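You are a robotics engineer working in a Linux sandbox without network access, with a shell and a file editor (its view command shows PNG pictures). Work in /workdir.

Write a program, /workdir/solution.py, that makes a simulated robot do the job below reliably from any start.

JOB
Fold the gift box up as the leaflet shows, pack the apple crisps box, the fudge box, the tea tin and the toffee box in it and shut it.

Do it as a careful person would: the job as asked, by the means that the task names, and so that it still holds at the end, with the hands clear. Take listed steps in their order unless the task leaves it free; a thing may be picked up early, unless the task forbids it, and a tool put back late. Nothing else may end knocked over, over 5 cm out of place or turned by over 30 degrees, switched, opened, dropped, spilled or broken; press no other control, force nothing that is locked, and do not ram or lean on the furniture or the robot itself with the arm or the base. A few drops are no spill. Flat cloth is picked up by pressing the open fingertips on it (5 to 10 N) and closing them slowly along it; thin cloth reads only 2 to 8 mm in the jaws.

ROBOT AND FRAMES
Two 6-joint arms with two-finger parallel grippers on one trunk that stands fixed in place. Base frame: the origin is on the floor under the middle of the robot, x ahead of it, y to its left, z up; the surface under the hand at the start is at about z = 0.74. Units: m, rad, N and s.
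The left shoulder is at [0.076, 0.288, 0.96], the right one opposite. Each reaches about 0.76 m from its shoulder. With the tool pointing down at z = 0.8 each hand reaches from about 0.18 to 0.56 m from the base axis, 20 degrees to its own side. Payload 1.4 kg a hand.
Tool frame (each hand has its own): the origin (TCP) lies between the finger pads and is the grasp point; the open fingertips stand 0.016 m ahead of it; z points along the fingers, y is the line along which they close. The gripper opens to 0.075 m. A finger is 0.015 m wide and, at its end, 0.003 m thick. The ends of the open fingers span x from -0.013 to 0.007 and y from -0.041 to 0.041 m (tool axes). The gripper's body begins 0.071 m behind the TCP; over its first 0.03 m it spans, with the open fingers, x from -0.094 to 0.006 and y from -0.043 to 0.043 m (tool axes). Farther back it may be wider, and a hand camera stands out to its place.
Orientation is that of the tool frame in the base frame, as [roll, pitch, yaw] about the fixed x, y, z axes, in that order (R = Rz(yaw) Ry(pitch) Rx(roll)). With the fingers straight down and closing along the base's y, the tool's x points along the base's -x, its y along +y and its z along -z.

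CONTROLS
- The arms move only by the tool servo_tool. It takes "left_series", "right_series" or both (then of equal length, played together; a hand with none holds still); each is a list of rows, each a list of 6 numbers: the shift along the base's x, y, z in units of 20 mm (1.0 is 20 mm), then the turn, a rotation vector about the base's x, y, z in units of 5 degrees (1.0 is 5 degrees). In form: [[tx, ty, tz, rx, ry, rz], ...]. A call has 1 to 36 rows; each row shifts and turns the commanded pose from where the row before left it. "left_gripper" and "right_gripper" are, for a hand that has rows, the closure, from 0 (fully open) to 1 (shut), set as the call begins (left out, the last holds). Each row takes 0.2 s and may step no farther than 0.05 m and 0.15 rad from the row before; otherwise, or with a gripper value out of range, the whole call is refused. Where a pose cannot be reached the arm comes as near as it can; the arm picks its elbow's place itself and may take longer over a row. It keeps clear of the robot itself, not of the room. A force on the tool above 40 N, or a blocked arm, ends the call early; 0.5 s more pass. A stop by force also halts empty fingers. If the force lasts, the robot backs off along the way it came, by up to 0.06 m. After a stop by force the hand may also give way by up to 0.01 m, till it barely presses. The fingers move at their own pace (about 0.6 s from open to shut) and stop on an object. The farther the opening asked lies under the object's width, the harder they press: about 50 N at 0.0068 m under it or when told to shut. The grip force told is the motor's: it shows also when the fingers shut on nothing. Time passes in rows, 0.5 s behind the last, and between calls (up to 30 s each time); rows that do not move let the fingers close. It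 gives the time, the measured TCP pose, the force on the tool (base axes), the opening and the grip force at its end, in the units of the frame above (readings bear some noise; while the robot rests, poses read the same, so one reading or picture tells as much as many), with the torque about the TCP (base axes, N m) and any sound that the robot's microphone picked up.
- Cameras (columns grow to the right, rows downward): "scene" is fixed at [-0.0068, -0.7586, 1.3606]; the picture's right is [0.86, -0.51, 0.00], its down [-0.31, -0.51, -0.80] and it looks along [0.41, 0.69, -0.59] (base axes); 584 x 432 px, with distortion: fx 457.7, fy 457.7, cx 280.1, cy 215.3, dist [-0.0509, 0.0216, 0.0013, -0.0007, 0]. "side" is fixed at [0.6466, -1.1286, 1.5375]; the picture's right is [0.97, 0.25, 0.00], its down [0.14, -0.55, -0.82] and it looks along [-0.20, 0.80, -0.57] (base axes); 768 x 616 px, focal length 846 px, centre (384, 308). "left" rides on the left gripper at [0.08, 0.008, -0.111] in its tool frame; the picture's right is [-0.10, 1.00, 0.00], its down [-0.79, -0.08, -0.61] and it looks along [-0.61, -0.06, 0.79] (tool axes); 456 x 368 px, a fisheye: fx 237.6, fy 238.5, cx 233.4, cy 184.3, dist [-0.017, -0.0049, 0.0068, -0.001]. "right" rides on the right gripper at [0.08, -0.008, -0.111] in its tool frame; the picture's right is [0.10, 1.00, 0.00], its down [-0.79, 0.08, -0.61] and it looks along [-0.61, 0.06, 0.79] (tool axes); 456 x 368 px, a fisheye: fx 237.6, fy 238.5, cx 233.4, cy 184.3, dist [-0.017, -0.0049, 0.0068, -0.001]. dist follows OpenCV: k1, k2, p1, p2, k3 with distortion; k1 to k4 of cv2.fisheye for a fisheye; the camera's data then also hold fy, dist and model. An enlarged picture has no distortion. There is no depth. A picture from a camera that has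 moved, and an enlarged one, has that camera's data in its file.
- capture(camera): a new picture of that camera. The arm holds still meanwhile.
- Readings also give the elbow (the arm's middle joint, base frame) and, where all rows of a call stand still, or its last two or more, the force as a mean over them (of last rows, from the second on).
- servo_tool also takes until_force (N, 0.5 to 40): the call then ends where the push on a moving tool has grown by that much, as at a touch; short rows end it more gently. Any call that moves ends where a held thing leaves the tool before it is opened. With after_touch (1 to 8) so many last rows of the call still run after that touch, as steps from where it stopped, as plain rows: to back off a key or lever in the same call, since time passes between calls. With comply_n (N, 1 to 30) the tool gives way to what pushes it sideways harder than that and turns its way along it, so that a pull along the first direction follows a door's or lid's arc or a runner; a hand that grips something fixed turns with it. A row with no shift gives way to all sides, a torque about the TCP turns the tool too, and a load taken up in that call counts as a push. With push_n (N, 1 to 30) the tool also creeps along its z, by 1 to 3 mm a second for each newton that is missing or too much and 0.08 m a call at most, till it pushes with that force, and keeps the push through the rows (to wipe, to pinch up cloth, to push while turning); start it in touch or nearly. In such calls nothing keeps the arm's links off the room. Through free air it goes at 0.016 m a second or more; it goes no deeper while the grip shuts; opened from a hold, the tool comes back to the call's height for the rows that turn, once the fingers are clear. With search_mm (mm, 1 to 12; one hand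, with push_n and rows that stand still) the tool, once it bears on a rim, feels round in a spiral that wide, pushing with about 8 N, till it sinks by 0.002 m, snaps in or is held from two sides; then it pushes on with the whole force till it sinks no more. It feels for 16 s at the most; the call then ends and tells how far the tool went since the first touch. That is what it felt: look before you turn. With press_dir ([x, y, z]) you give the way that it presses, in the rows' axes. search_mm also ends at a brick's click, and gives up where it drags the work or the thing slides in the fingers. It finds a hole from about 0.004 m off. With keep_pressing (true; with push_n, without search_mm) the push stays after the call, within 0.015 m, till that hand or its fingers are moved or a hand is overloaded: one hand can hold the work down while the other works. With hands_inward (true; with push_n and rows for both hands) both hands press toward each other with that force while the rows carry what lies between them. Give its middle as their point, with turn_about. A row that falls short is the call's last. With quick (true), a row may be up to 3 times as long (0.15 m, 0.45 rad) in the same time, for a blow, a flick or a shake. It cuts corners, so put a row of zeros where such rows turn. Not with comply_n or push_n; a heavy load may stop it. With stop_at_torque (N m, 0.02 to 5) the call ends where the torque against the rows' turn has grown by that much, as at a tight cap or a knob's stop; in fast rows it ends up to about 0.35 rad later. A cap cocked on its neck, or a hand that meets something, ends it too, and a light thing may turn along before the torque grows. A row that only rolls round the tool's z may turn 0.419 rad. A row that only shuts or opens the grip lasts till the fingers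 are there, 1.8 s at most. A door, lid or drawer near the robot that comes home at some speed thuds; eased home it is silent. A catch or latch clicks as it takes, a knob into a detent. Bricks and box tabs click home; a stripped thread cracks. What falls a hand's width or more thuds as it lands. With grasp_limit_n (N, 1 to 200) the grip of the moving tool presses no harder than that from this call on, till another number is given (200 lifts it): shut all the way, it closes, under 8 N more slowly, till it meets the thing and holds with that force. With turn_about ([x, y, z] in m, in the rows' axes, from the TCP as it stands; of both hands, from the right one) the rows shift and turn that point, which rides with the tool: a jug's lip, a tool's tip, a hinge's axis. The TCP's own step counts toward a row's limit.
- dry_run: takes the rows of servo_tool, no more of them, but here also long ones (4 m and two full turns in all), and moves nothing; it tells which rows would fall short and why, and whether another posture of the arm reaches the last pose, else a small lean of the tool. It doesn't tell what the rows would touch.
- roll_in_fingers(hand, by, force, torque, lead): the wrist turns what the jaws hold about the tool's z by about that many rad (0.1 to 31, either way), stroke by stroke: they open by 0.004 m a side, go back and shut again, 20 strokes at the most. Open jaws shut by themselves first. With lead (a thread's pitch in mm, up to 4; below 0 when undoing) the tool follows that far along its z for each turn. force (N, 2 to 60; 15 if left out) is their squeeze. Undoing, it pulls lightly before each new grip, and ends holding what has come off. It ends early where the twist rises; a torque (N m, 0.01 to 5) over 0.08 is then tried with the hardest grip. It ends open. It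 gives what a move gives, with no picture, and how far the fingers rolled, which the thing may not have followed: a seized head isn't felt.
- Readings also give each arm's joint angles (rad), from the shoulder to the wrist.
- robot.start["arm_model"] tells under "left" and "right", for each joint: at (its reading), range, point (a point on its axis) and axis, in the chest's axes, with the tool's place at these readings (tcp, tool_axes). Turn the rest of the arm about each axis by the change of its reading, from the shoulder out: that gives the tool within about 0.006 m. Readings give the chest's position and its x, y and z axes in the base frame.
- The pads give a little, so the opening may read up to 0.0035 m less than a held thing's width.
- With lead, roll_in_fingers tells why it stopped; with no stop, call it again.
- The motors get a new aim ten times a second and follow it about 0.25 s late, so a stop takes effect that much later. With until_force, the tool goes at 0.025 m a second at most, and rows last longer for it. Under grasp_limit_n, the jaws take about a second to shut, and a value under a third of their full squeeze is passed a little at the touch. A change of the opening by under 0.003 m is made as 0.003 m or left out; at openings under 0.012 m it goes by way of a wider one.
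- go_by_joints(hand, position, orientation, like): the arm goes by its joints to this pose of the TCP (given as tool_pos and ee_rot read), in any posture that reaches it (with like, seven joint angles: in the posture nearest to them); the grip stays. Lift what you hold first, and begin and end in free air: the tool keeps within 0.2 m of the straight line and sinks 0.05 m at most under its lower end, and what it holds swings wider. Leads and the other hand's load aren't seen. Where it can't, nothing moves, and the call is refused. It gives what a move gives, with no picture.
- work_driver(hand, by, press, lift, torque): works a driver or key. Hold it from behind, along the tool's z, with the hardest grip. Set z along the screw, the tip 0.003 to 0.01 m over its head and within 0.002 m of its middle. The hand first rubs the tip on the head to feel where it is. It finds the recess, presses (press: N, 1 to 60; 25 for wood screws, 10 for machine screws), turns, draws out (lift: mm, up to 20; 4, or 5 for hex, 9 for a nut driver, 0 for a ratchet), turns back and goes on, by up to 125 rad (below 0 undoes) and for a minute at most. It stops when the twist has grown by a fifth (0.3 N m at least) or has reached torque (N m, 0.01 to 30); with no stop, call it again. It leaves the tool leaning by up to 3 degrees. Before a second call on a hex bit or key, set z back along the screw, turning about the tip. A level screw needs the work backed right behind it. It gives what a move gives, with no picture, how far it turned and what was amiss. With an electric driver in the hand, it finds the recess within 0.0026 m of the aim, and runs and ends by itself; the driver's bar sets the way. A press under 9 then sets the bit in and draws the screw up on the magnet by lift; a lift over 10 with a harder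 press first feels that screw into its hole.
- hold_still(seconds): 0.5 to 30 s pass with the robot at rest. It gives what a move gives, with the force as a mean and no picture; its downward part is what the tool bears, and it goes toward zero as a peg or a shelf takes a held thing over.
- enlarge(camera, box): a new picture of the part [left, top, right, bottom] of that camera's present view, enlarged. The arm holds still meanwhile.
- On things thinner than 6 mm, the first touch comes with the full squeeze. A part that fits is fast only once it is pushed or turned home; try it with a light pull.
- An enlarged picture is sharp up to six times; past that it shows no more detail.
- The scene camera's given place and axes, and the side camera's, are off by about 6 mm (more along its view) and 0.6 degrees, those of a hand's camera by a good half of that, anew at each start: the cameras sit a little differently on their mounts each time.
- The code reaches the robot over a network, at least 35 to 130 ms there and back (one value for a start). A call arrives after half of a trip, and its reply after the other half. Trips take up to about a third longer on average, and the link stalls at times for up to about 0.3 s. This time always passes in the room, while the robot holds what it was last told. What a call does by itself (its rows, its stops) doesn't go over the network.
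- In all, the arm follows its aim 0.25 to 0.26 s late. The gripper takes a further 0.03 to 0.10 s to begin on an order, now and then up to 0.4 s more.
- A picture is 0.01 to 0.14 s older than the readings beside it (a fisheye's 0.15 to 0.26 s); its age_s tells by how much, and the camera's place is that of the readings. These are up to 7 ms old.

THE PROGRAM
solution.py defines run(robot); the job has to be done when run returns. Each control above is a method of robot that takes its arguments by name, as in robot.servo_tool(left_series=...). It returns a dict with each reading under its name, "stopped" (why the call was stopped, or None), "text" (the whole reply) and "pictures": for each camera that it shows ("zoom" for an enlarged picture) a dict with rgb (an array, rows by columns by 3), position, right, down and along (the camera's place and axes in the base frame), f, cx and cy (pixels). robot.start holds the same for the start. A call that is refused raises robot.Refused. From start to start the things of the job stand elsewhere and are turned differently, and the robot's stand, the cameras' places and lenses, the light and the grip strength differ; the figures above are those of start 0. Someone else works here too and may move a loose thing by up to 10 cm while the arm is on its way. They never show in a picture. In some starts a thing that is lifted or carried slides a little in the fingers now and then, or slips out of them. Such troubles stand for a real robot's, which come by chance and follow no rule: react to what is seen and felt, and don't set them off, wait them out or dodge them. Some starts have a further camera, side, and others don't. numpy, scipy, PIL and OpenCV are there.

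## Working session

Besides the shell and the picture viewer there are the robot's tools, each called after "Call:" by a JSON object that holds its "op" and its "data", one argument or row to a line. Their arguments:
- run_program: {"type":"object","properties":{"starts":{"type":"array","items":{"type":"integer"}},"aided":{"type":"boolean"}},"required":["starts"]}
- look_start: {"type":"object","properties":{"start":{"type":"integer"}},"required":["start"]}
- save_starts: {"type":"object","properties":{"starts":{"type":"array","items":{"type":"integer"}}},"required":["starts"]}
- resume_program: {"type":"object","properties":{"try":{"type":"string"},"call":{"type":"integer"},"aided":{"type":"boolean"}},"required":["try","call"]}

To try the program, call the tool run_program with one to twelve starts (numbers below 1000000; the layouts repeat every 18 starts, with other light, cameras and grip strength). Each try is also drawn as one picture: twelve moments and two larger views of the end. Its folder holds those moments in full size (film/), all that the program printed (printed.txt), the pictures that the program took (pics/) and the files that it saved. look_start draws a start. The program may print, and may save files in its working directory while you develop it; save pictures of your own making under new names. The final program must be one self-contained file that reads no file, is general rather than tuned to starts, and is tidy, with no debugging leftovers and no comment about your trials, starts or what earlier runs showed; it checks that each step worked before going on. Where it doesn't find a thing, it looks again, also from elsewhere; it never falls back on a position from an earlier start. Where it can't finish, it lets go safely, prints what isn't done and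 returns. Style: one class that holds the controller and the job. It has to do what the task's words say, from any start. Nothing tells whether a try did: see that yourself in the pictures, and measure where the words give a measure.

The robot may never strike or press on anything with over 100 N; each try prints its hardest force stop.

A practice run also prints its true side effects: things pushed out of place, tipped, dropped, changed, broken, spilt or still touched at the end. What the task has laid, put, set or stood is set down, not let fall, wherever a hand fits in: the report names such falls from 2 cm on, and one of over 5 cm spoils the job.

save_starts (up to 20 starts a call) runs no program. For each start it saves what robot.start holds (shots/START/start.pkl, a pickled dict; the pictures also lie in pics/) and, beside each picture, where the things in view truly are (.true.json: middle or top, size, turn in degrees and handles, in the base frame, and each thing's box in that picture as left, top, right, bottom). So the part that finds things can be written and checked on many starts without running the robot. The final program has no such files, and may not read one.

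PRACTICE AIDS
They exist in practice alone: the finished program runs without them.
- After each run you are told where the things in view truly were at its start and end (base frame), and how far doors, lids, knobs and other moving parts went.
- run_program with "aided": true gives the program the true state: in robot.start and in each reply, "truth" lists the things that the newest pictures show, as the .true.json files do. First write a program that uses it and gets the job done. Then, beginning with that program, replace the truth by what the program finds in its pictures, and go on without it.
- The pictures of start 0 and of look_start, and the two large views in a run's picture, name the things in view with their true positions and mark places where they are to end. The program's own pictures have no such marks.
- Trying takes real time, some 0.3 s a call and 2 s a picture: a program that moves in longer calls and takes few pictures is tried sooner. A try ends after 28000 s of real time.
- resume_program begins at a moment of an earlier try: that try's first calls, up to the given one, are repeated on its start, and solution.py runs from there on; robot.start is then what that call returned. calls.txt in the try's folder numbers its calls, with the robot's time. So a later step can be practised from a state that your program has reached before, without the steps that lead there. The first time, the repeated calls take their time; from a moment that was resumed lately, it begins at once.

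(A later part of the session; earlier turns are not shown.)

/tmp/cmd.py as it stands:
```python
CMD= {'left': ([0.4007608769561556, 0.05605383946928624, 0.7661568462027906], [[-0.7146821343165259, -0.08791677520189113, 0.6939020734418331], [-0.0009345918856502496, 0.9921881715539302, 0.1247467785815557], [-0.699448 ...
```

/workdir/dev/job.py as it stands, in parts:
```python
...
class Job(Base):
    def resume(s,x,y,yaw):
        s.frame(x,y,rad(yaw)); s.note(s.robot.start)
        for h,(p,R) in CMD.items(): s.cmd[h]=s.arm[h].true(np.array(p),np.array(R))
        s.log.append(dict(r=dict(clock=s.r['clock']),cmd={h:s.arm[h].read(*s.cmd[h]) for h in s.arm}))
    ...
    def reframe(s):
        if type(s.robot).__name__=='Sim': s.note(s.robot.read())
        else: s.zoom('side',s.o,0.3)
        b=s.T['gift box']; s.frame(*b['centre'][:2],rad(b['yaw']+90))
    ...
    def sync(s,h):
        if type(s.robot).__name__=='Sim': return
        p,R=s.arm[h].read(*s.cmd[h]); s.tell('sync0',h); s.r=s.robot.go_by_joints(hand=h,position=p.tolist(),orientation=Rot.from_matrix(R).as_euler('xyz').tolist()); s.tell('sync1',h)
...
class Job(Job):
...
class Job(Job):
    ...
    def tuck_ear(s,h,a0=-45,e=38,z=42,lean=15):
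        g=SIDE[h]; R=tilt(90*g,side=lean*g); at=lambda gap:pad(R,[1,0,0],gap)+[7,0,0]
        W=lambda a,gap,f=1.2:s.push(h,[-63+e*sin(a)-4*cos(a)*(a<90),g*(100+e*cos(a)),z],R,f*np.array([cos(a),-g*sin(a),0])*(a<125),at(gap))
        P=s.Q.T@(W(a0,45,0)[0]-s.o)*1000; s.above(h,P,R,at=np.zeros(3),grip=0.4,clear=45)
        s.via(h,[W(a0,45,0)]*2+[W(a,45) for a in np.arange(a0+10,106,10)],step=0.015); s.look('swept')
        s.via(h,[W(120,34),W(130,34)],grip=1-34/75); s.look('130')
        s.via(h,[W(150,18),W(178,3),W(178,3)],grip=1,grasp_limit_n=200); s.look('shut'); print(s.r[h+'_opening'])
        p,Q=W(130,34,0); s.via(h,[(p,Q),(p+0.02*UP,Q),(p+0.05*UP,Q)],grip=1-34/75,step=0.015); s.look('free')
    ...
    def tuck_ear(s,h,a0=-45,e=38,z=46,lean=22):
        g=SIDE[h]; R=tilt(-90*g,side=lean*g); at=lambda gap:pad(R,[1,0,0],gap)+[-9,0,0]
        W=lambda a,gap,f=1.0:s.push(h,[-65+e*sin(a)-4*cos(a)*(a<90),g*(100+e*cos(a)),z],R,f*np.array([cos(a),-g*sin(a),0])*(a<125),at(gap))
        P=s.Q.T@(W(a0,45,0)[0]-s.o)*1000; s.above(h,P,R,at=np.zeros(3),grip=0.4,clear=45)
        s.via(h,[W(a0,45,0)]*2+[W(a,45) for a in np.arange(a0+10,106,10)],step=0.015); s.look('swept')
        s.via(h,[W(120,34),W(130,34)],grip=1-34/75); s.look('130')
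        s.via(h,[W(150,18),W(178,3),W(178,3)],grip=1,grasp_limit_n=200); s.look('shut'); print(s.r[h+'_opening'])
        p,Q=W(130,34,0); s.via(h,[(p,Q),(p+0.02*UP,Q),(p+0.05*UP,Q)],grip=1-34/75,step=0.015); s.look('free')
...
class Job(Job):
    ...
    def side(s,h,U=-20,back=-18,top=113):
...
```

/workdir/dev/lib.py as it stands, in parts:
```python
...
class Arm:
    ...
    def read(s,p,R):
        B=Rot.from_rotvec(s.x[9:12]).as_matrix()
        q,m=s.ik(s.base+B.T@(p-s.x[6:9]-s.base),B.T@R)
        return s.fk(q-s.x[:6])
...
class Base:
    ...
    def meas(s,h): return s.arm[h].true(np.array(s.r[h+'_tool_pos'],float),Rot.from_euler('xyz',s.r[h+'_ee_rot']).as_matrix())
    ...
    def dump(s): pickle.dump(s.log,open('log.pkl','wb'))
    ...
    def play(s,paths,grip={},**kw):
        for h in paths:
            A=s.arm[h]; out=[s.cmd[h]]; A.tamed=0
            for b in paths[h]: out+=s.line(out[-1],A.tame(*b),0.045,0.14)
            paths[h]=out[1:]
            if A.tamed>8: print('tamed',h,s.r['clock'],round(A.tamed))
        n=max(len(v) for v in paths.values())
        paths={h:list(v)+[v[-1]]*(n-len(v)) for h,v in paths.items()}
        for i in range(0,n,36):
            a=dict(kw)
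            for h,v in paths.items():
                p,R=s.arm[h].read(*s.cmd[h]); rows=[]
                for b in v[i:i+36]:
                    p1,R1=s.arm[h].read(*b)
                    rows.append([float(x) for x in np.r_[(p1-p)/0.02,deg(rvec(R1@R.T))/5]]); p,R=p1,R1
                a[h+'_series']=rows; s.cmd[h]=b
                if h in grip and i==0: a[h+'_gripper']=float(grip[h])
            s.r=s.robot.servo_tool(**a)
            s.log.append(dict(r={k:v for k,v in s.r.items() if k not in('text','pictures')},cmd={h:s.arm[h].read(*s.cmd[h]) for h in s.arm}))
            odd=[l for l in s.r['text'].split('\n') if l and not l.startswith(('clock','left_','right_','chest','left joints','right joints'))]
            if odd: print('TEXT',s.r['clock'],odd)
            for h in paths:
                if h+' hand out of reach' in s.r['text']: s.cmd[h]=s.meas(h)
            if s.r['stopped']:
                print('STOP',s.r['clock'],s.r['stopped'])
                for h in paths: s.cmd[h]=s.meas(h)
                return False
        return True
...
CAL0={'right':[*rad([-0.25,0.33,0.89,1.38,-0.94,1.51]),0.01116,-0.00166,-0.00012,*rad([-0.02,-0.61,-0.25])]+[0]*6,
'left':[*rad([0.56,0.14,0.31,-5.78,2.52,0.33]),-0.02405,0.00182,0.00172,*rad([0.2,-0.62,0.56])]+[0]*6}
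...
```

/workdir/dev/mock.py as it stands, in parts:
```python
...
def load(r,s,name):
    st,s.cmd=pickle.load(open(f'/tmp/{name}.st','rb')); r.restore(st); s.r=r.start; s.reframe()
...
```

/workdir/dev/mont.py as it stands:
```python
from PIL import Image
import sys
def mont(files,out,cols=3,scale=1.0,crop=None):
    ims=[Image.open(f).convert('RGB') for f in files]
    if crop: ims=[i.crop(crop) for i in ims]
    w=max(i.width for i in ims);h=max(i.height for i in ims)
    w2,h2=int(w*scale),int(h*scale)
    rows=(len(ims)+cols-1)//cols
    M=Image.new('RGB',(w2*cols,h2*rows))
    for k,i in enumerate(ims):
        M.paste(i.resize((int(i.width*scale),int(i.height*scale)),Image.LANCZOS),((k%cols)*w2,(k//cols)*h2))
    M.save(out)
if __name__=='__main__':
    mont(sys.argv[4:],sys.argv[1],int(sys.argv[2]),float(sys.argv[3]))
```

```bash
cd /workdir; ls runs/073_start0/pics | head -40
```

```text
395_zoom.json
395_zoom.png
403_side.json
403_side.png
404_zoom.json
404_zoom.png
405_zoom.json
405_zoom.png
409_zoom.json
409_zoom.png
412_zoom.json
412_zoom.png
415_zoom.json
415_zoom.png
417_zoom.json
417_zoom.png
420_zoom.json
420_zoom.png
424_zoom.json
424_zoom.png
426_zoom.json
426_zoom.png
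428_zoom.json
428_zoom.png
430_zoom.json
430_zoom.png
432_zoom.json
432_zoom.png
435_zoom.json
435_zoom.png
437_zoom.json
437_zoom.png
439_zoom.json
439_zoom.png
441_zoom.json
441_zoom.png
443_zoom.json
443_zoom.png
446_zoom.json
446_zoom.png
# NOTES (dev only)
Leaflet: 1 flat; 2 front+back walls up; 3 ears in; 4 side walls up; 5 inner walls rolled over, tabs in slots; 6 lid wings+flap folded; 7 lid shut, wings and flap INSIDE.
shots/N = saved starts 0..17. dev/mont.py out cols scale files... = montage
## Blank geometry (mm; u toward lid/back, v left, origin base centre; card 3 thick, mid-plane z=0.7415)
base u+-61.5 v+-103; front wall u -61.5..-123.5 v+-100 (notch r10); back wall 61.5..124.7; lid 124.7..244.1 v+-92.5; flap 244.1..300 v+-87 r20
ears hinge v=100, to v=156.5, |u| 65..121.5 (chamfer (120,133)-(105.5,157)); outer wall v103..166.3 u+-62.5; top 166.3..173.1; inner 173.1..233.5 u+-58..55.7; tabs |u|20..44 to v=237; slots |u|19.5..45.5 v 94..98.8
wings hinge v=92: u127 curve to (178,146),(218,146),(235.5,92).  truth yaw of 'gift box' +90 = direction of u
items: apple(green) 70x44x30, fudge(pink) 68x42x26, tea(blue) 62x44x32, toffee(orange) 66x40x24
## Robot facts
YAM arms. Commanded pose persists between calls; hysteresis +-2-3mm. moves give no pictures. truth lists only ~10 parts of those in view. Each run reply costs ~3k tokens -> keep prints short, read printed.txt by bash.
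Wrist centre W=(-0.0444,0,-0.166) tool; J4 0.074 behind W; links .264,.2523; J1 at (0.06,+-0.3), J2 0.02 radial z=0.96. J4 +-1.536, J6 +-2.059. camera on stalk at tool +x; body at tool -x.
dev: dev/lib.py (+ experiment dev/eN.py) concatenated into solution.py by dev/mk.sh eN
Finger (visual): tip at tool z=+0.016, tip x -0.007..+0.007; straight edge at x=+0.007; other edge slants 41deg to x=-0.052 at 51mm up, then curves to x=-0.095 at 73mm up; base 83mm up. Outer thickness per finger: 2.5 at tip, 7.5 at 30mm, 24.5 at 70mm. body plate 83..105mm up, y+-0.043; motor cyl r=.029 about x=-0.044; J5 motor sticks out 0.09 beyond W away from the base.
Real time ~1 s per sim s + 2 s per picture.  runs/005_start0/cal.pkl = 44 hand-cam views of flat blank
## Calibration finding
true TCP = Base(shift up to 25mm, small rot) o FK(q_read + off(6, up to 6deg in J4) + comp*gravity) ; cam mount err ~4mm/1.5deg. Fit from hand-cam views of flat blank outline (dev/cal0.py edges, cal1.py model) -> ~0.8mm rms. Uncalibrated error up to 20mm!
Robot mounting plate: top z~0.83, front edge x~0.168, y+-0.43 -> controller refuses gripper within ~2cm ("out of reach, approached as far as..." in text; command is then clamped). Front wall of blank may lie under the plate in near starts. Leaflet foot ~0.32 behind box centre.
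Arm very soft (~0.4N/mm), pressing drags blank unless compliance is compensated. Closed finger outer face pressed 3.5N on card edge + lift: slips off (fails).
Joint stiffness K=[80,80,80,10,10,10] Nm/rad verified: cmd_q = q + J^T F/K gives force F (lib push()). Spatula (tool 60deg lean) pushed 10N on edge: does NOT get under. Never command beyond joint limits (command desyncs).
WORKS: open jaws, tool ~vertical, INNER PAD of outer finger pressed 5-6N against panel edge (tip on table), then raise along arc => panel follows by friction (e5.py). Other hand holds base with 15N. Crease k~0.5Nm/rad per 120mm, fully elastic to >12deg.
Springback (ear,start0): set ~ 0.6*(max-12deg) (57->26,85->44,109->58,127->69,145->80,162->90), no creep. ~1.45 Nm/rad per m crease.
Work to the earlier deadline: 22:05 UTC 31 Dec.
## Plan
0 find blank, calibrate, clear items. 1 back ears set 90 on table. 2 raise back wall by ear handle. 3 front wall overfold, front ears. 4 side walls roll over. 5 pack. 6 wings, flap, lid.
```

```bash
cd /workdir; python dev/mont.py pics/m.png 2 0.8 runs/073_start0/pics/404_zoom.png runs/073_start0/pics/409_zoom.png runs/073_start0/pics/412_zoom.png runs/073_start0/pics/415_zoom.png; python - <<'E'
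import pickle,numpy as np
L=pickle.load(open('/workdir/runs/073_start0/log.pkl','rb'))
for l in L[:14]:
    r=l['r']
    if 'left_tool_pos' in r: print(r['clock'],r['left_tool_pos'],r['left_ee_rot'],r['left_opening'],'|',r['right_tool_pos'],np.round(l['cmd']['right'][0],4),r['right_opening'])
E
```

```text
502.6 [0.3671, 0.0591, 0.7719] [3.035, 0.484, -3.075] 0.0304 | [0.3848, -0.1458, 0.7684] [ 0.3439 -0.1599  0.7398] 0.002
504.2 [0.3669, 0.0597, 0.7721] [3.031, 0.485, -3.079] 0.0084 | [0.3848, -0.1457, 0.7684] [ 0.3439 -0.1599  0.7398] 0.002
505.8 [0.3669, 0.061, 0.7714] [3.03, 0.477, -3.081] 0.0084 | [0.3845, -0.1458, 0.7679] [ 0.3439 -0.1599  0.7398] 0.002
507.9 [0.3659, 0.0609, 0.7716] [3.033, 0.48, -3.07] 0.0084 | [0.3892, -0.145, 0.7704] [ 0.384  -0.1459  0.7678] 0.0024
509.1 [0.3658, 0.0618, 0.7709] [3.039, 0.475, -3.062] 0.0084 | [0.4133, -0.1346, 0.7828] [ 0.384  -0.1459  0.7678] 0.0304
510.5 [0.3656, 0.0616, 0.7708] [3.039, 0.473, -3.065] 0.0084 | [0.409, -0.1345, 0.8607] [ 0.3737 -0.1476  0.8387] 0.0304
513.6 [0.3653, 0.0615, 0.7706] [3.039, 0.469, -3.067] 0.0084 | [0.4335, -0.2932, 0.8777] [ 0.3963 -0.307   0.8502] 0.056
515.4 [0.3651, 0.0666, 0.7696] [-3.142, 0.398, -3.014] 0.0084 | [0.4342, -0.2926, 0.8075] [ 0.3965 -0.3074  0.7797] 0.056
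516.7 [0.3658, 0.0705, 0.7691] [3.129, 0.4, -3.018] 0.0084 | [0.4407, -0.269, 0.8017] [ 0.3915 -0.2659  0.7803] 0.0564
518.8 [0.3652, 0.0671, 0.7713] [3.028, 0.415, -3.07] 0.0084 | [0.4277, -0.2452, 0.827] [ 0.3904 -0.2561  0.8052] 0.056
520.2 [0.3651, 0.0671, 0.7713] [3.028, 0.415, -3.07] 0.0084 | [0.4249, -0.2265, 0.8607] [ 0.3874 -0.2378  0.8391] 0.056
522.3 [0.365, 0.0671, 0.7712] [3.028, 0.415, -3.07] 0.0084 | [0.4226, -0.1992, 0.8116] [ 0.385  -0.212   0.7849] 0.02
523.7 [0.365, 0.0671, 0.7712] [3.028, 0.415, -3.07] 0.0084 | [0.4226, -0.199, 0.8111] [ 0.385  -0.212   0.7849] 0.0
```

View /workdir/pics/m.png

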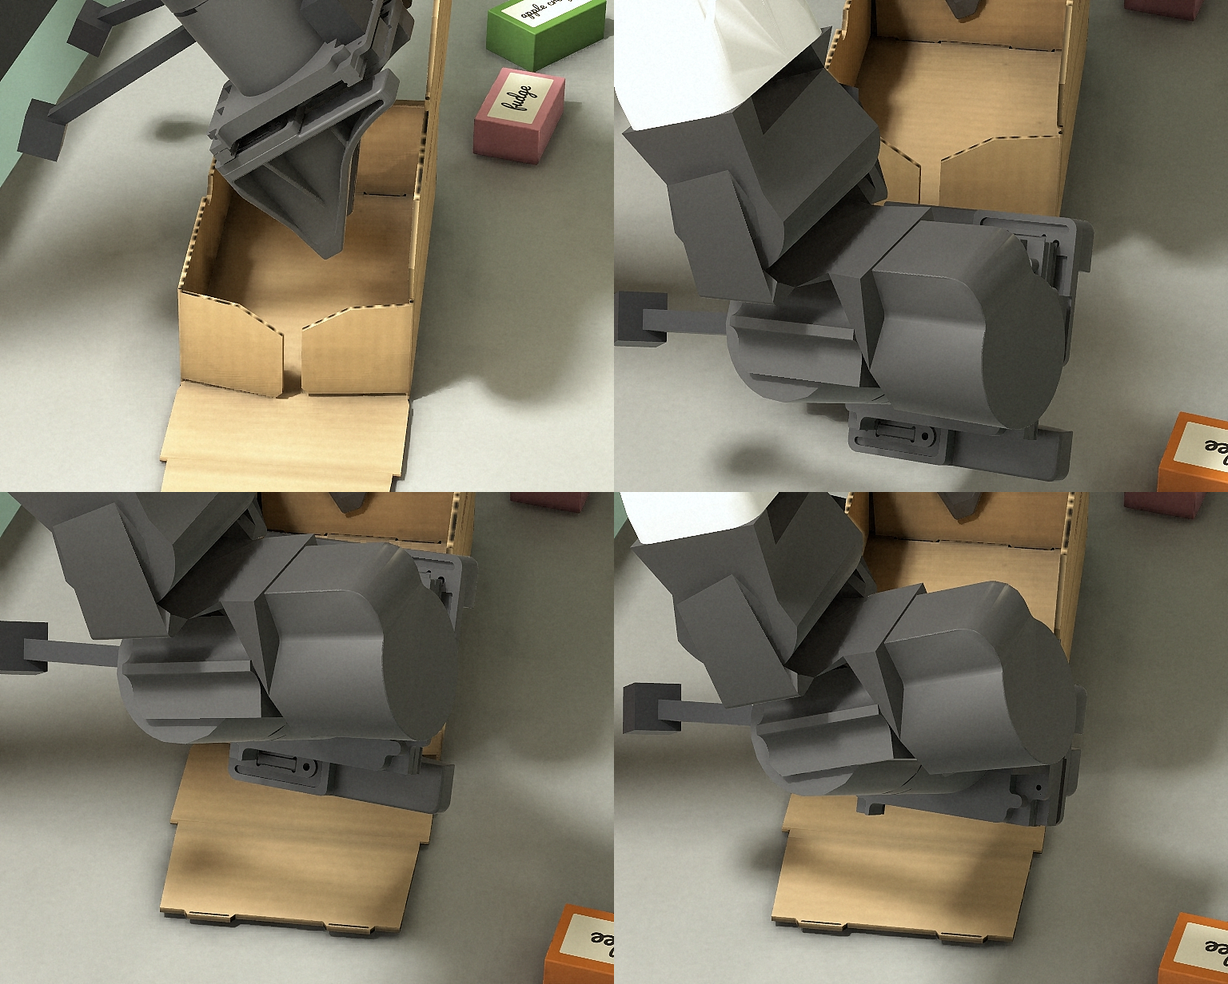

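```bash
cd /workdir; sed -n 223,225p dev/job.py; sed -n 239,242p dev/job.py; cat dev/mk.sh; head -16 runs/073_start0/calls.txt | cut -c1-150; grep -n "510.5\|509.1" runs/073_start0/calls.txt | cut -c1-150; grep -n "STOP\|TEXT" runs/07[01]_start0/printed.txt runs/06[89]_start0/printed.txt | cut -c1-250
```

```text
    def sync(s,h):
        if type(s.robot).__name__=='Sim': return
        p,R=s.arm[h].read(*s.cmd[h]); s.tell('sync0',h); s.r=s.robot.go_by_joints(hand=h,position=p.tolist(),orientation=Rot.from_matrix(R).as_euler('xyz').tolist()); s.tell('sync1',h)
    def bear(s,h,pose,F,M=(0,0,0),at=MID):
        A=s.arm[h]; q=A.ik(*pose)[0]; return A.fk(q+A.jac(q,np.array(at)/1000).T@np.r_[s.Q@np.array(F,float),s.Q@np.array(M,float)]/A.K)
    def turned(s,pose,point,axis,a):
        c=s.o+s.Q@np.array(point,float)/1000; T=rot(s.Q@np.array(axis,float),rad(a)); return c+T@(pose[0]-c),T@pose[1]
#!/bin/bash
# mk.sh eN [run call]  -> solution.py ; with run+call, embeds the commanded poses at that call as CMD
cd /workdir
python3 - "$2" "$3" > /tmp/cmd.py <<'EOF2'
import sys,pickle
run,call=sys.argv[1:3]
if run:
    t=[float(l.split()[1]) for l in open(f'runs/{run}/calls.txt') if l.split()[0]==call][0]
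    L=[l for l in pickle.load(open(f'runs/{run}/log.pkl','rb')) if l['r']['clock']<=t+0.06]
    print('CMD=',{h:(v[0].tolist(),v[1].tolist()) for h,v in L[-1]['cmd'].items()})
else: print('CMD={}')
EOF2
cat dev/lib.py /tmp/cmd.py dev/job.py dev/$1.py > solution.py; python3 -m py_compile solution.py
1 1.6 s servo_tool
2 4.0 s servo_tool
3 6.6 s servo_tool
4 10.0 s servo_tool
5 13.2 s servo_tool
6 17.4 s servo_tool
7 20.9 s servo_tool
8 21.0 s enlarge
9 23.8 s servo_tool
10 31.2 s servo_tool
11 31.3 s enlarge
12 34.9 s servo_tool
13 35.0 s enlarge
14 38.2 s servo_tool
15 41.1 s servo_tool
16 41.2 s enlarge
350:350 509.1 s servo_tool
351:351 510.5 s servo_tool
runs/071_start0/printed.txt:6:TEXT 490.9 ['heard: click, click']
runs/068_start0/printed.txt:1:TEXT 455.8 ['the left forearm leant on something, up to 10 N']
runs/068_start0/printed.txt:5:TEXT 457.3 ['the left forearm leant on something, up to 19 N']
runs/068_start0/printed.txt:26:TEXT 478.6 ['stopped in row 3 (left hand): the held thing left the tool; the commanded pose is now the measured one']
runs/068_start0/printed.txt:27:STOP 478.6 stopped in row 3 (left hand): the held thing left the tool; the commanded pose is now the measured one
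```

```bash
cd /workdir; python - <<'E'
s=open('dev/lib.py').read()
s=s.replace("for h in paths: s.cmd[h]=s.meas(h)\n                return False","for h in s.arm: s.cmd[h]=s.meas(h)\n                return False")
open('dev/lib.py','w').write(s)
E
cat > dev/e60.py <<'E'
def run(robot,cal=CAL0):
    s=Job(robot,cal); s.resume(.384,-.049,8); s.sync('right'); s.side('right'); s.dump()
E
bash dev/mk.sh e60 073_start0 351
```

```text
(no output)
```

Call:
{"op": "resume_program", "data": {
  "try": "073_start0",
  "call": 351,
  "aided": true
}}

```text
start 0: the program ran to its end; ended at 557 s after 42 calls; force stops 0; side effects: gift box right front ear is still touched; gift box left side is still touched; gift box left inner is still touched; gift box right inner is still touched; picture: runs/074_start0/film.png
truly, at the start (base frame, m): gift box middle [0.342, -0.112, 0.741], turned -74.0 degrees; apple crisps box middle [0.467, 0.264, 0.755], turned 56.0 degrees; gift box inside top [0.346, -0.111, 0.743], turned -74.0 degrees; fudge box middle [0.469, 0.147, 0.753], turned 85.0 degrees; tea tin middle [0.338, -0.477, 0.756], turned -158.0 degrees; toffee box middle [0.572, -0.274, 0.752], turned 176.0 degrees; gift box left wall top middle [0.296, 0.052, 0.741], turned to 0.0 degrees (shut 90.0, open 0.0); gift box left inner wall middle [0.287, 0.085, 0.741], turned to 0.0 degrees (shut 90.0, open 0.0); gift box left outer wall middle [0.306, 0.018, 0.741], turned to 0.0 degrees (shut 90.0, open 0.0); gift box left back ear middle [0.396, 0.036, 0.741], turned to 0.0 degrees (shut 90.0, open 0.0); gift box left front ear middle [0.219, -0.014, 0.741], turned to -0.0 degrees (shut 90.0, open 0.0); gift box right front ear middle [0.287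, -0.259, 0.741], turned to -0.0 degrees (shut 90.0, open 0.0); gift box right outer wall middle [0.378, -0.242, 0.741], turned to 0.0 degrees (shut 90.0, open 0.0); gift box left lid wing middle [0.489, 0.049, 0.741], turned to 0.0 degrees (shut 90.0, open 0.0); gift box right wall top middle [0.387, -0.275, 0.741], turned to 0.0 degrees (shut 90.0, open 0.0); gift box back wall middle [0.431, -0.087, 0.741], turned to -0.0 degrees (shut 90.0, open 0.0)
truly, at the end (base frame, m): gift box middle [0.384, -0.047, 0.741], turned -82.0 degrees; apple crisps box middle [0.467, 0.264, 0.755], turned 56.0 degrees; gift box inside top [0.388, -0.047, 0.743], turned -82.0 degrees; fudge box middle [0.469, 0.147, 0.753], turned 85.0 degrees; tea tin middle [0.338, -0.477, 0.756], turned -158.0 degrees; toffee box middle [0.572, -0.274, 0.752], turned 176.0 degrees; gift box left inner wall middle [0.37, 0.049, 0.774], turned to 97.2 degrees (shut 90.0, open 0.0); gift box left outer wall middle [0.369, 0.055, 0.773], turned to 89.9 degrees (shut 90.0, open 0.0); gift box right back ear middle [0.432, -0.143, 0.772], turned to 86.0 degrees (shut 90.0, open 0.0); gift box left front ear middle [0.337, 0.047, 0.771], turned to 89.6 degrees (shut 90.0, open 0.0); gift box left wall top middle [0.37, 0.052, 0.805], turned to 83.2 degrees (shut 90.0, open 0.0); gift box right front ear middle [0.365, -0.154, 0.771], turned to 82.5 degrees (shut 90.0, open 0.0); gift box right inner wall middle [0.404, -0.191, 0.773], turned to 6.7 degrees (shut 90.0, open 0.0); gift box right outer wall middle [0.402, -0.181, 0.742], turned to 0.5 degrees (shut 90.0, open 0.0); gift box right wall top middle [0.406, -0.21, 0.745], turned to 118.2 degrees (shut 90.0, open 0.0); gift box back wall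 middle [0.445, -0.039, 0.773], turned to 89.1 degrees (shut 90.0, open 0.0)
truly, parts that move: gift box left wall top turns from 90 (shut) to 0 (open) degrees: 0 at the start, 0 to 83.6 on the way, 83.2 at the end; gift box left inner wall turns from 90 (shut) to 0 (open) degrees: 0 at the start, 0 to 98.5 on the way, 97.2 at the end; gift box left outer wall turns from 90 (shut) to 0 (open) degrees: 0 at the start, 0 to 90.3 on the way, 89.9 at the end; gift box left back ear turns from 90 (shut) to 0 (open) degrees: 0 at the start, 0 to 0 on the way, 0 at the end; gift box left front ear turns from 90 (shut) to 0 (open) degrees: -0 at the start, -0 to 89.9 on the way, 89.6 at the end; gift box right front ear turns from 90 (shut) to 0 (open) degrees: -0 at the start, -0 to 103.5 on the way, 82.5 at the end; gift box right outer wall turns from 90 (shut) to 0 (open) degrees: 0 at the start, -0.1 to 28.6 on the way, 0.5 at the end; gift box left lid wing turns from 90 (shut) to 0 (open) degrees: 0 at the start, -1.4 to 0 on the way, -1.4 at the end
.384 -0.049  0.74 ]
524.4 pinch liw=97 low=90 lfe=90 lwt=84 rbe=83 rfe=80 fw=88 row=29 riw=3 rwt=5 | box [0.382, -0.049, 0.743] 7.0 1
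   op 0.0024 49.9 [ 0.3832 -0.0478  0.74  ]
TEXT 528.2 ['the right forearm leant on something, up to 7 N']
528.2 kink liw=97 low=90 lfe=90 lwt=83 rbe=83 rfe=79 fw=88 row=4 riw=18 rwt=93 | box [0.381, -0.049, 0.741] 6.0 0
   op 0.0028 50.2 [ 0.3832 -0.0478  0.74  ]
532.1 free liw=97 low=90 lfe=90 lwt=83 rfe=79 fw=88 row=12 riw=4 rwt=48 | box [0.382, -0.05, 0.742] 7.0 0
   op 0.0528 0.2 [ 0.3828 -0.0484  0.74  ]
537.8 up liw=97 low=90 lfe=90 lwt=83 rbe=83 rfe=83 row=27 riw=10 rwt=113 | box [0.382, -0.049, 0.741] 7.0 0
   op 0.04 0.6 [ 0.3828 -0.0484  0.74  ]
539.0 f110 liw=97 low=90 lfe=90 lwt=83 rbe=96 rfe=96 row=9 riw=12 rwt=138 | box [0.382, -0.046, 0.741] 7.0 0
   op 0.04 0.4 [ 0.3827 -0.0478  0.74  ]
540.3 f130 liw=97 low=90 lfe=90 lwt=83 rbe=99 rfe=99 row=6 riw=12 rwt=144 | box [0.382, -0.046, 0.741] 7.0 0
   op 0.04 0.4 [ 0.3827 -0.0478  0.74  ]
541.6 f150 liw=97 low=90 lfe=90 lwt=83 rbe=100 rfe=100 fw=90 row=5 riw=12 rwt=149 | box [0.382, -0.046, 0.741] 7.0 0
   op 0.0332 0.4 [ 0.3827 -0.0478  0.74  ]
542.9 f162 liw=97 low=90 lfe=90 lwt=83 rbe=101 rfe=101 fw=90 row=5 riw=11 rwt=150 | box [0.382, -0.046, 0.741] 7.0 0
   op 0.0252 0.3 [ 0.3827 -0.0478  0.74  ]
546.5 shut liw=97 low=90 lfe=90 lwt=83 rbe=102 rfe=103 riw=12 rwt=157 bw=89 | box [0.384, -0.046, 0.742] 8.0 0
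   op 0.008 0.6 [ 0.382 -0.046  0.74 ]
palm r cmd [ -46.4 -103.6   59.6] is [-37.6 -94.9  67. ] F [-0.   1.4  3.1]
548.2 5 liw=97 low=90 lfe=90 lwt=83 rbe=102 rfe=103 riw=12 rwt=156 bw=89 | box [0.384, -0.046, 0.741] 8.0 0
   op 0.008 0.0 [ 0.382 -0.046  0.74 ]
palm r cmd [ -57.9 -107.6   49.6] is [-41.1 -94.9  63.1] F [1.8 1.5 4.2]
549.7 9 liw=97 low=90 lfe=90 lwt=83 rbe=102 rfe=103 riw=12 rwt=156 bw=89 | box [0.384, -0.046, 0.741] 8.0 0
   op 0.008 0.1 [ 0.382 -0.046  0.74 ]
palm r cmd [ -70.4 -112.    39.5] is [-41.6 -94.8  62.2] F [0.  2.  9.6]
551.2 13 liw=97 low=90 lfe=90 lwt=83 rbe=102 rfe=103 riw=9 rwt=152 bw=89 | box [0.384, -0.046, 0.741] 8.0 0
   op 0.008 0.1 [ 0.382 -0.046  0.74 ]
palm r cmd [ -76.6 -116.1   34.9] is [-40.  -95.4  61.4] F [-1.2  2.6 11.9]
552.6 16 liw=97 low=90 lfe=90 lwt=83 rbe=102 rfe=102 riw=10 rwt=152 bw=89 | box [0.384, -0.046, 0.741] 8.0 0
   op 0.008 0.0 [ 0.382 -0.046  0.74 ]
556.9 open liw=97 low=90 lfe=90 lwt=83 rbe=86 rfe=82 riw=7 rwt=118 bw=89 | box [0.384, -0.047, 0.741] 8.0 0
   op 0.03 0.1 [ 0.382 -0.046  0.74 ]
```

```bash
cd /workdir
cat > dev/e61.py <<'E'
def run(robot,cal=CAL0):
    s=Job(robot,cal); s.resume(.384,-.049,8); s.sync('right'); s.tuck_ear('right',a0=50); s.reframe(); s.side('right'); s.dump()
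E
bash dev/mk.sh e61 073_start0 351
```

```text
(no output)
```

Call:
{"op": "resume_program", "data": {
  "try": "073_start0",
  "call": 351,
  "aided": true
}}

```text
start 0: the program ran to its end; ended at 569 s after 52 calls; force stops 0; side effects: gift box left side is still touched; gift box left inner is still touched; gift box right back ear is still touched; picture: runs/075_start0/film.png
truly, at the start (base frame, m): gift box middle [0.342, -0.112, 0.741], turned -74.0 degrees; apple crisps box middle [0.467, 0.264, 0.755], turned 56.0 degrees; gift box inside top [0.346, -0.111, 0.743], turned -74.0 degrees; fudge box middle [0.469, 0.147, 0.753], turned 85.0 degrees; tea tin middle [0.338, -0.477, 0.756], turned -158.0 degrees; toffee box middle [0.572, -0.274, 0.752], turned 176.0 degrees; gift box left wall top middle [0.296, 0.052, 0.741], turned to 0.0 degrees (shut 90.0, open 0.0); gift box left inner wall middle [0.287, 0.085, 0.741], turned to 0.0 degrees (shut 90.0, open 0.0); gift box left outer wall middle [0.306, 0.018, 0.741], turned to 0.0 degrees (shut 90.0, open 0.0); gift box left back ear middle [0.396, 0.036, 0.741], turned to 0.0 degrees (shut 90.0, open 0.0); gift box left front ear middle [0.219, -0.014, 0.741], turned to -0.0 degrees (shut 90.0, open 0.0); gift box right front ear middle [0.287, -0.259, 0.741], turned to -0.0 degrees (shut 90.0, open 0.0); gift box right outer wall middle [0.378, -0.242, 0.741], turned to 0.0 degrees (shut 90.0, open 0.0); gift box left lid wing middle [0.489, 0.049, 0.741], turned to 0.0 degrees (shut 90.0, open 0.0); gift box right wall top middle [0.387, -0.275, 0.741], turned to 0.0 degrees (shut 90.0, open 0.0); gift box back wall middle [0.431, -0.087, 0.741], turned to -0.0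 degrees (shut 90.0, open 0.0)
truly, at the end (base frame, m): gift box middle [0.381, -0.044, 0.741], turned -83.0 degrees; apple crisps box middle [0.467, 0.264, 0.755], turned 56.0 degrees; gift box inside top [0.385, -0.044, 0.743], turned -83.0 degrees; fudge box middle [0.469, 0.147, 0.753], turned 85.0 degrees; tea tin middle [0.338, -0.477, 0.756], turned -158.0 degrees; toffee box middle [0.572, -0.274, 0.752], turned 176.0 degrees; gift box left inner wall middle [0.369, 0.052, 0.774], turned to 97.3 degrees (shut 90.0, open 0.0); gift box left outer wall middle [0.368, 0.058, 0.773], turned to 90.3 degrees (shut 90.0, open 0.0); gift box left front ear middle [0.335, 0.051, 0.771], turned to 89.8 degrees (shut 90.0, open 0.0); gift box right back ear middle [0.429, -0.125, 0.772], turned to 119.3 degrees (shut 90.0, open 0.0); gift box left wall top middle [0.368, 0.054, 0.805], turned to 83.2 degrees (shut 90.0, open 0.0); gift box right inner wall middle [0.397, -0.172, 0.75], turned to 18.2 degrees (shut 90.0, open 0.0); gift box right outer wall middle [0.398, -0.178, 0.745], turned to 6.1 degrees (shut 90.0, open 0.0); gift box right front ear middle [0.355, -0.135, 0.771], turned to 118.3 degrees (shut 90.0, open 0.0); gift box right wall top middle [0.401, -0.206, 0.749], turned to 155.6 degrees (shut 90.0, open 0.0); gift box right lid wing middle [0.46, -0.151, 0.865], turned to 0.0 degrees (shut 90.0, open 0.0)
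truly, parts that move: gift box left wall top turns from 90 (shut) to 0 (open) degrees: 0 at the start, 0 to 83.6 on the way, 83.2 at the end; gift box left inner wall turns from 90 (shut) to 0 (open) degrees: 0 at the start, 0 to 97.4 on the way, 97.3 at the end; gift box left outer wall turns from 90 (shut) to 0 (open) degrees: 0 at the start, 0 to 90.3 on the way, 90.3 at the end; gift box left back ear turns from 90 (shut) to 0 (open) degrees: 0 at the start, 0 to 0 on the way, 0 at the end; gift box left front ear turns from 90 (shut) to 0 (open) degrees: -0 at the start, -0 to 89.8 on the way, 89.8 at the end; gift box right front ear turns from 90 (shut) to 0 (open) degrees: -0 at the start, -0 to 172 on the way, 118.3 at the end; gift box right outer wall turns from 90 (shut) to 0 (open) degrees: 0 at the start, 0 to 32.6 on the way, 6.1 at the end; gift box left lid wing turns from 90 (shut) to 0 (open) degrees: 0 at the start, -1.4 to 0 on the way, -1.4 at the end
44] 6.0 1
   op 0.0556 0.8 [ 0.382 -0.049  0.74 ]
536.1 pinch liw=97 low=90 lfe=90 lwt=84 rbe=84 rfe=91 fw=90 row=30 rwt=5 | box [0.381, -0.047, 0.744] 7.0 1
   op 0.0024 50.3 [ 0.3808 -0.0474  0.74  ]
540.0 kink liw=97 low=90 lfe=90 lwt=83 rbe=84 rfe=91 fw=90 row=3 rwt=94 riw=16 | box [0.38, -0.048, 0.741] 6.0 0
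   op 0.0028 49.8 [ 0.3808 -0.0474  0.74  ]
543.9 free liw=97 low=90 lfe=90 lwt=83 rfe=91 fw=90 row=12 rwt=48 riw=3 | box [0.38, -0.048, 0.742] 6.0 0
   op 0.052 0.1 [ 0.3807 -0.0482  0.74  ]
549.6 up liw=97 low=90 lfe=90 lwt=83 rbe=83 rfe=91 row=33 rwt=113 riw=7 | box [0.38, -0.047, 0.741] 7.0 0
   op 0.0404 0.8 [ 0.3807 -0.0482  0.74  ]
550.8 f110 liw=97 low=90 lfe=90 lwt=83 rbe=98 rfe=101 row=11 rwt=139 riw=10 | box [0.381, -0.044, 0.741] 7.0 0
   op 0.0404 0.9 [ 0.3805 -0.0473  0.74  ]
552.1 f130 liw=97 low=90 lfe=90 lwt=83 rbe=102 rfe=111 row=9 rwt=146 riw=10 | box [0.381, -0.044, 0.741] 7.0 0
   op 0.04 0.1 [ 0.3805 -0.0473  0.74  ]
553.4 f150 liw=97 low=90 lfe=90 lwt=83 rbe=102 rfe=116 fw=90 row=7 rwt=150 riw=9 | box [0.381, -0.044, 0.741] 7.0 0
   op 0.0324 0.8 [ 0.3805 -0.0473  0.74  ]
554.8 f162 liw=97 low=90 lfe=90 lwt=83 rbe=104 rfe=119 fw=90 row=7 rwt=150 riw=9 | box [0.381, -0.044, 0.741] 7.0 0
   op 0.0252 0.6 [ 0.3805 -0.0473  0.74  ]
558.4 shut liw=97 low=90 lfe=90 lwt=83 rbe=115 rfe=116 row=7 rwt=157 riw=9 | box [0.382, -0.044, 0.741] 8.0 0
   op 0.0084 0.0 [ 0.3795 -0.0451  0.74  ]
palm r cmd [ -46.2 -103.9   59.7] is [ -32.7 -101.5   71.5] F [0.2 0.6 4.6]
560.1 5 liw=97 low=90 lfe=90 lwt=83 rbe=112 rfe=113 row=4 rwt=157 riw=12 | box [0.382, -0.044, 0.741] 8.0 0
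   op 0.0084 0.1 [ 0.3795 -0.0451  0.74  ]
palm r cmd [ -57.5 -108.1   49.9] is [-33.3 -99.9  68.8] F [-0.2 -1.   6.6]
561.6 9 liw=97 low=90 lfe=90 lwt=83 rbe=112 rfe=113 row=3 rwt=156 riw=15 | box [0.382, -0.044, 0.741] 8.0 0
   op 0.0084 0.4 [ 0.3795 -0.0451  0.74  ]
palm r cmd [ -69.7 -112.9   40. ] is [-33.9 -99.3  66.7] F [1.1 0.  8.5]
563.1 13 liw=97 low=90 lfe=90 lwt=83 rbe=112 rfe=113 row=3 rwt=156 riw=15 | box [0.382, -0.044, 0.741] 8.0 0
   op 0.0084 0.5 [ 0.3795 -0.0451  0.74  ]
palm r cmd [ -72.5 -117.6   38. ] is [ -30.4 -101.4   66.1] F [1.8 1.1 6.8]
564.6 16 liw=97 low=90 lfe=90 lwt=83 rbe=114 rfe=114 row=3 rwt=155 riw=22 bw=89 | box [0.382, -0.044, 0.741] 8.0 0
   op 0.0084 0.1 [ 0.3795 -0.0451  0.74  ]
568.8 open liw=97 low=90 lfe=90 lwt=83 rbe=119 rfe=118 row=6 rwt=156 riw=18 | box [0.381, -0.044, 0.741] 7.0 0
   op 0.0296 0.2 [ 0.3795 -0.0451  0.74  ]
```

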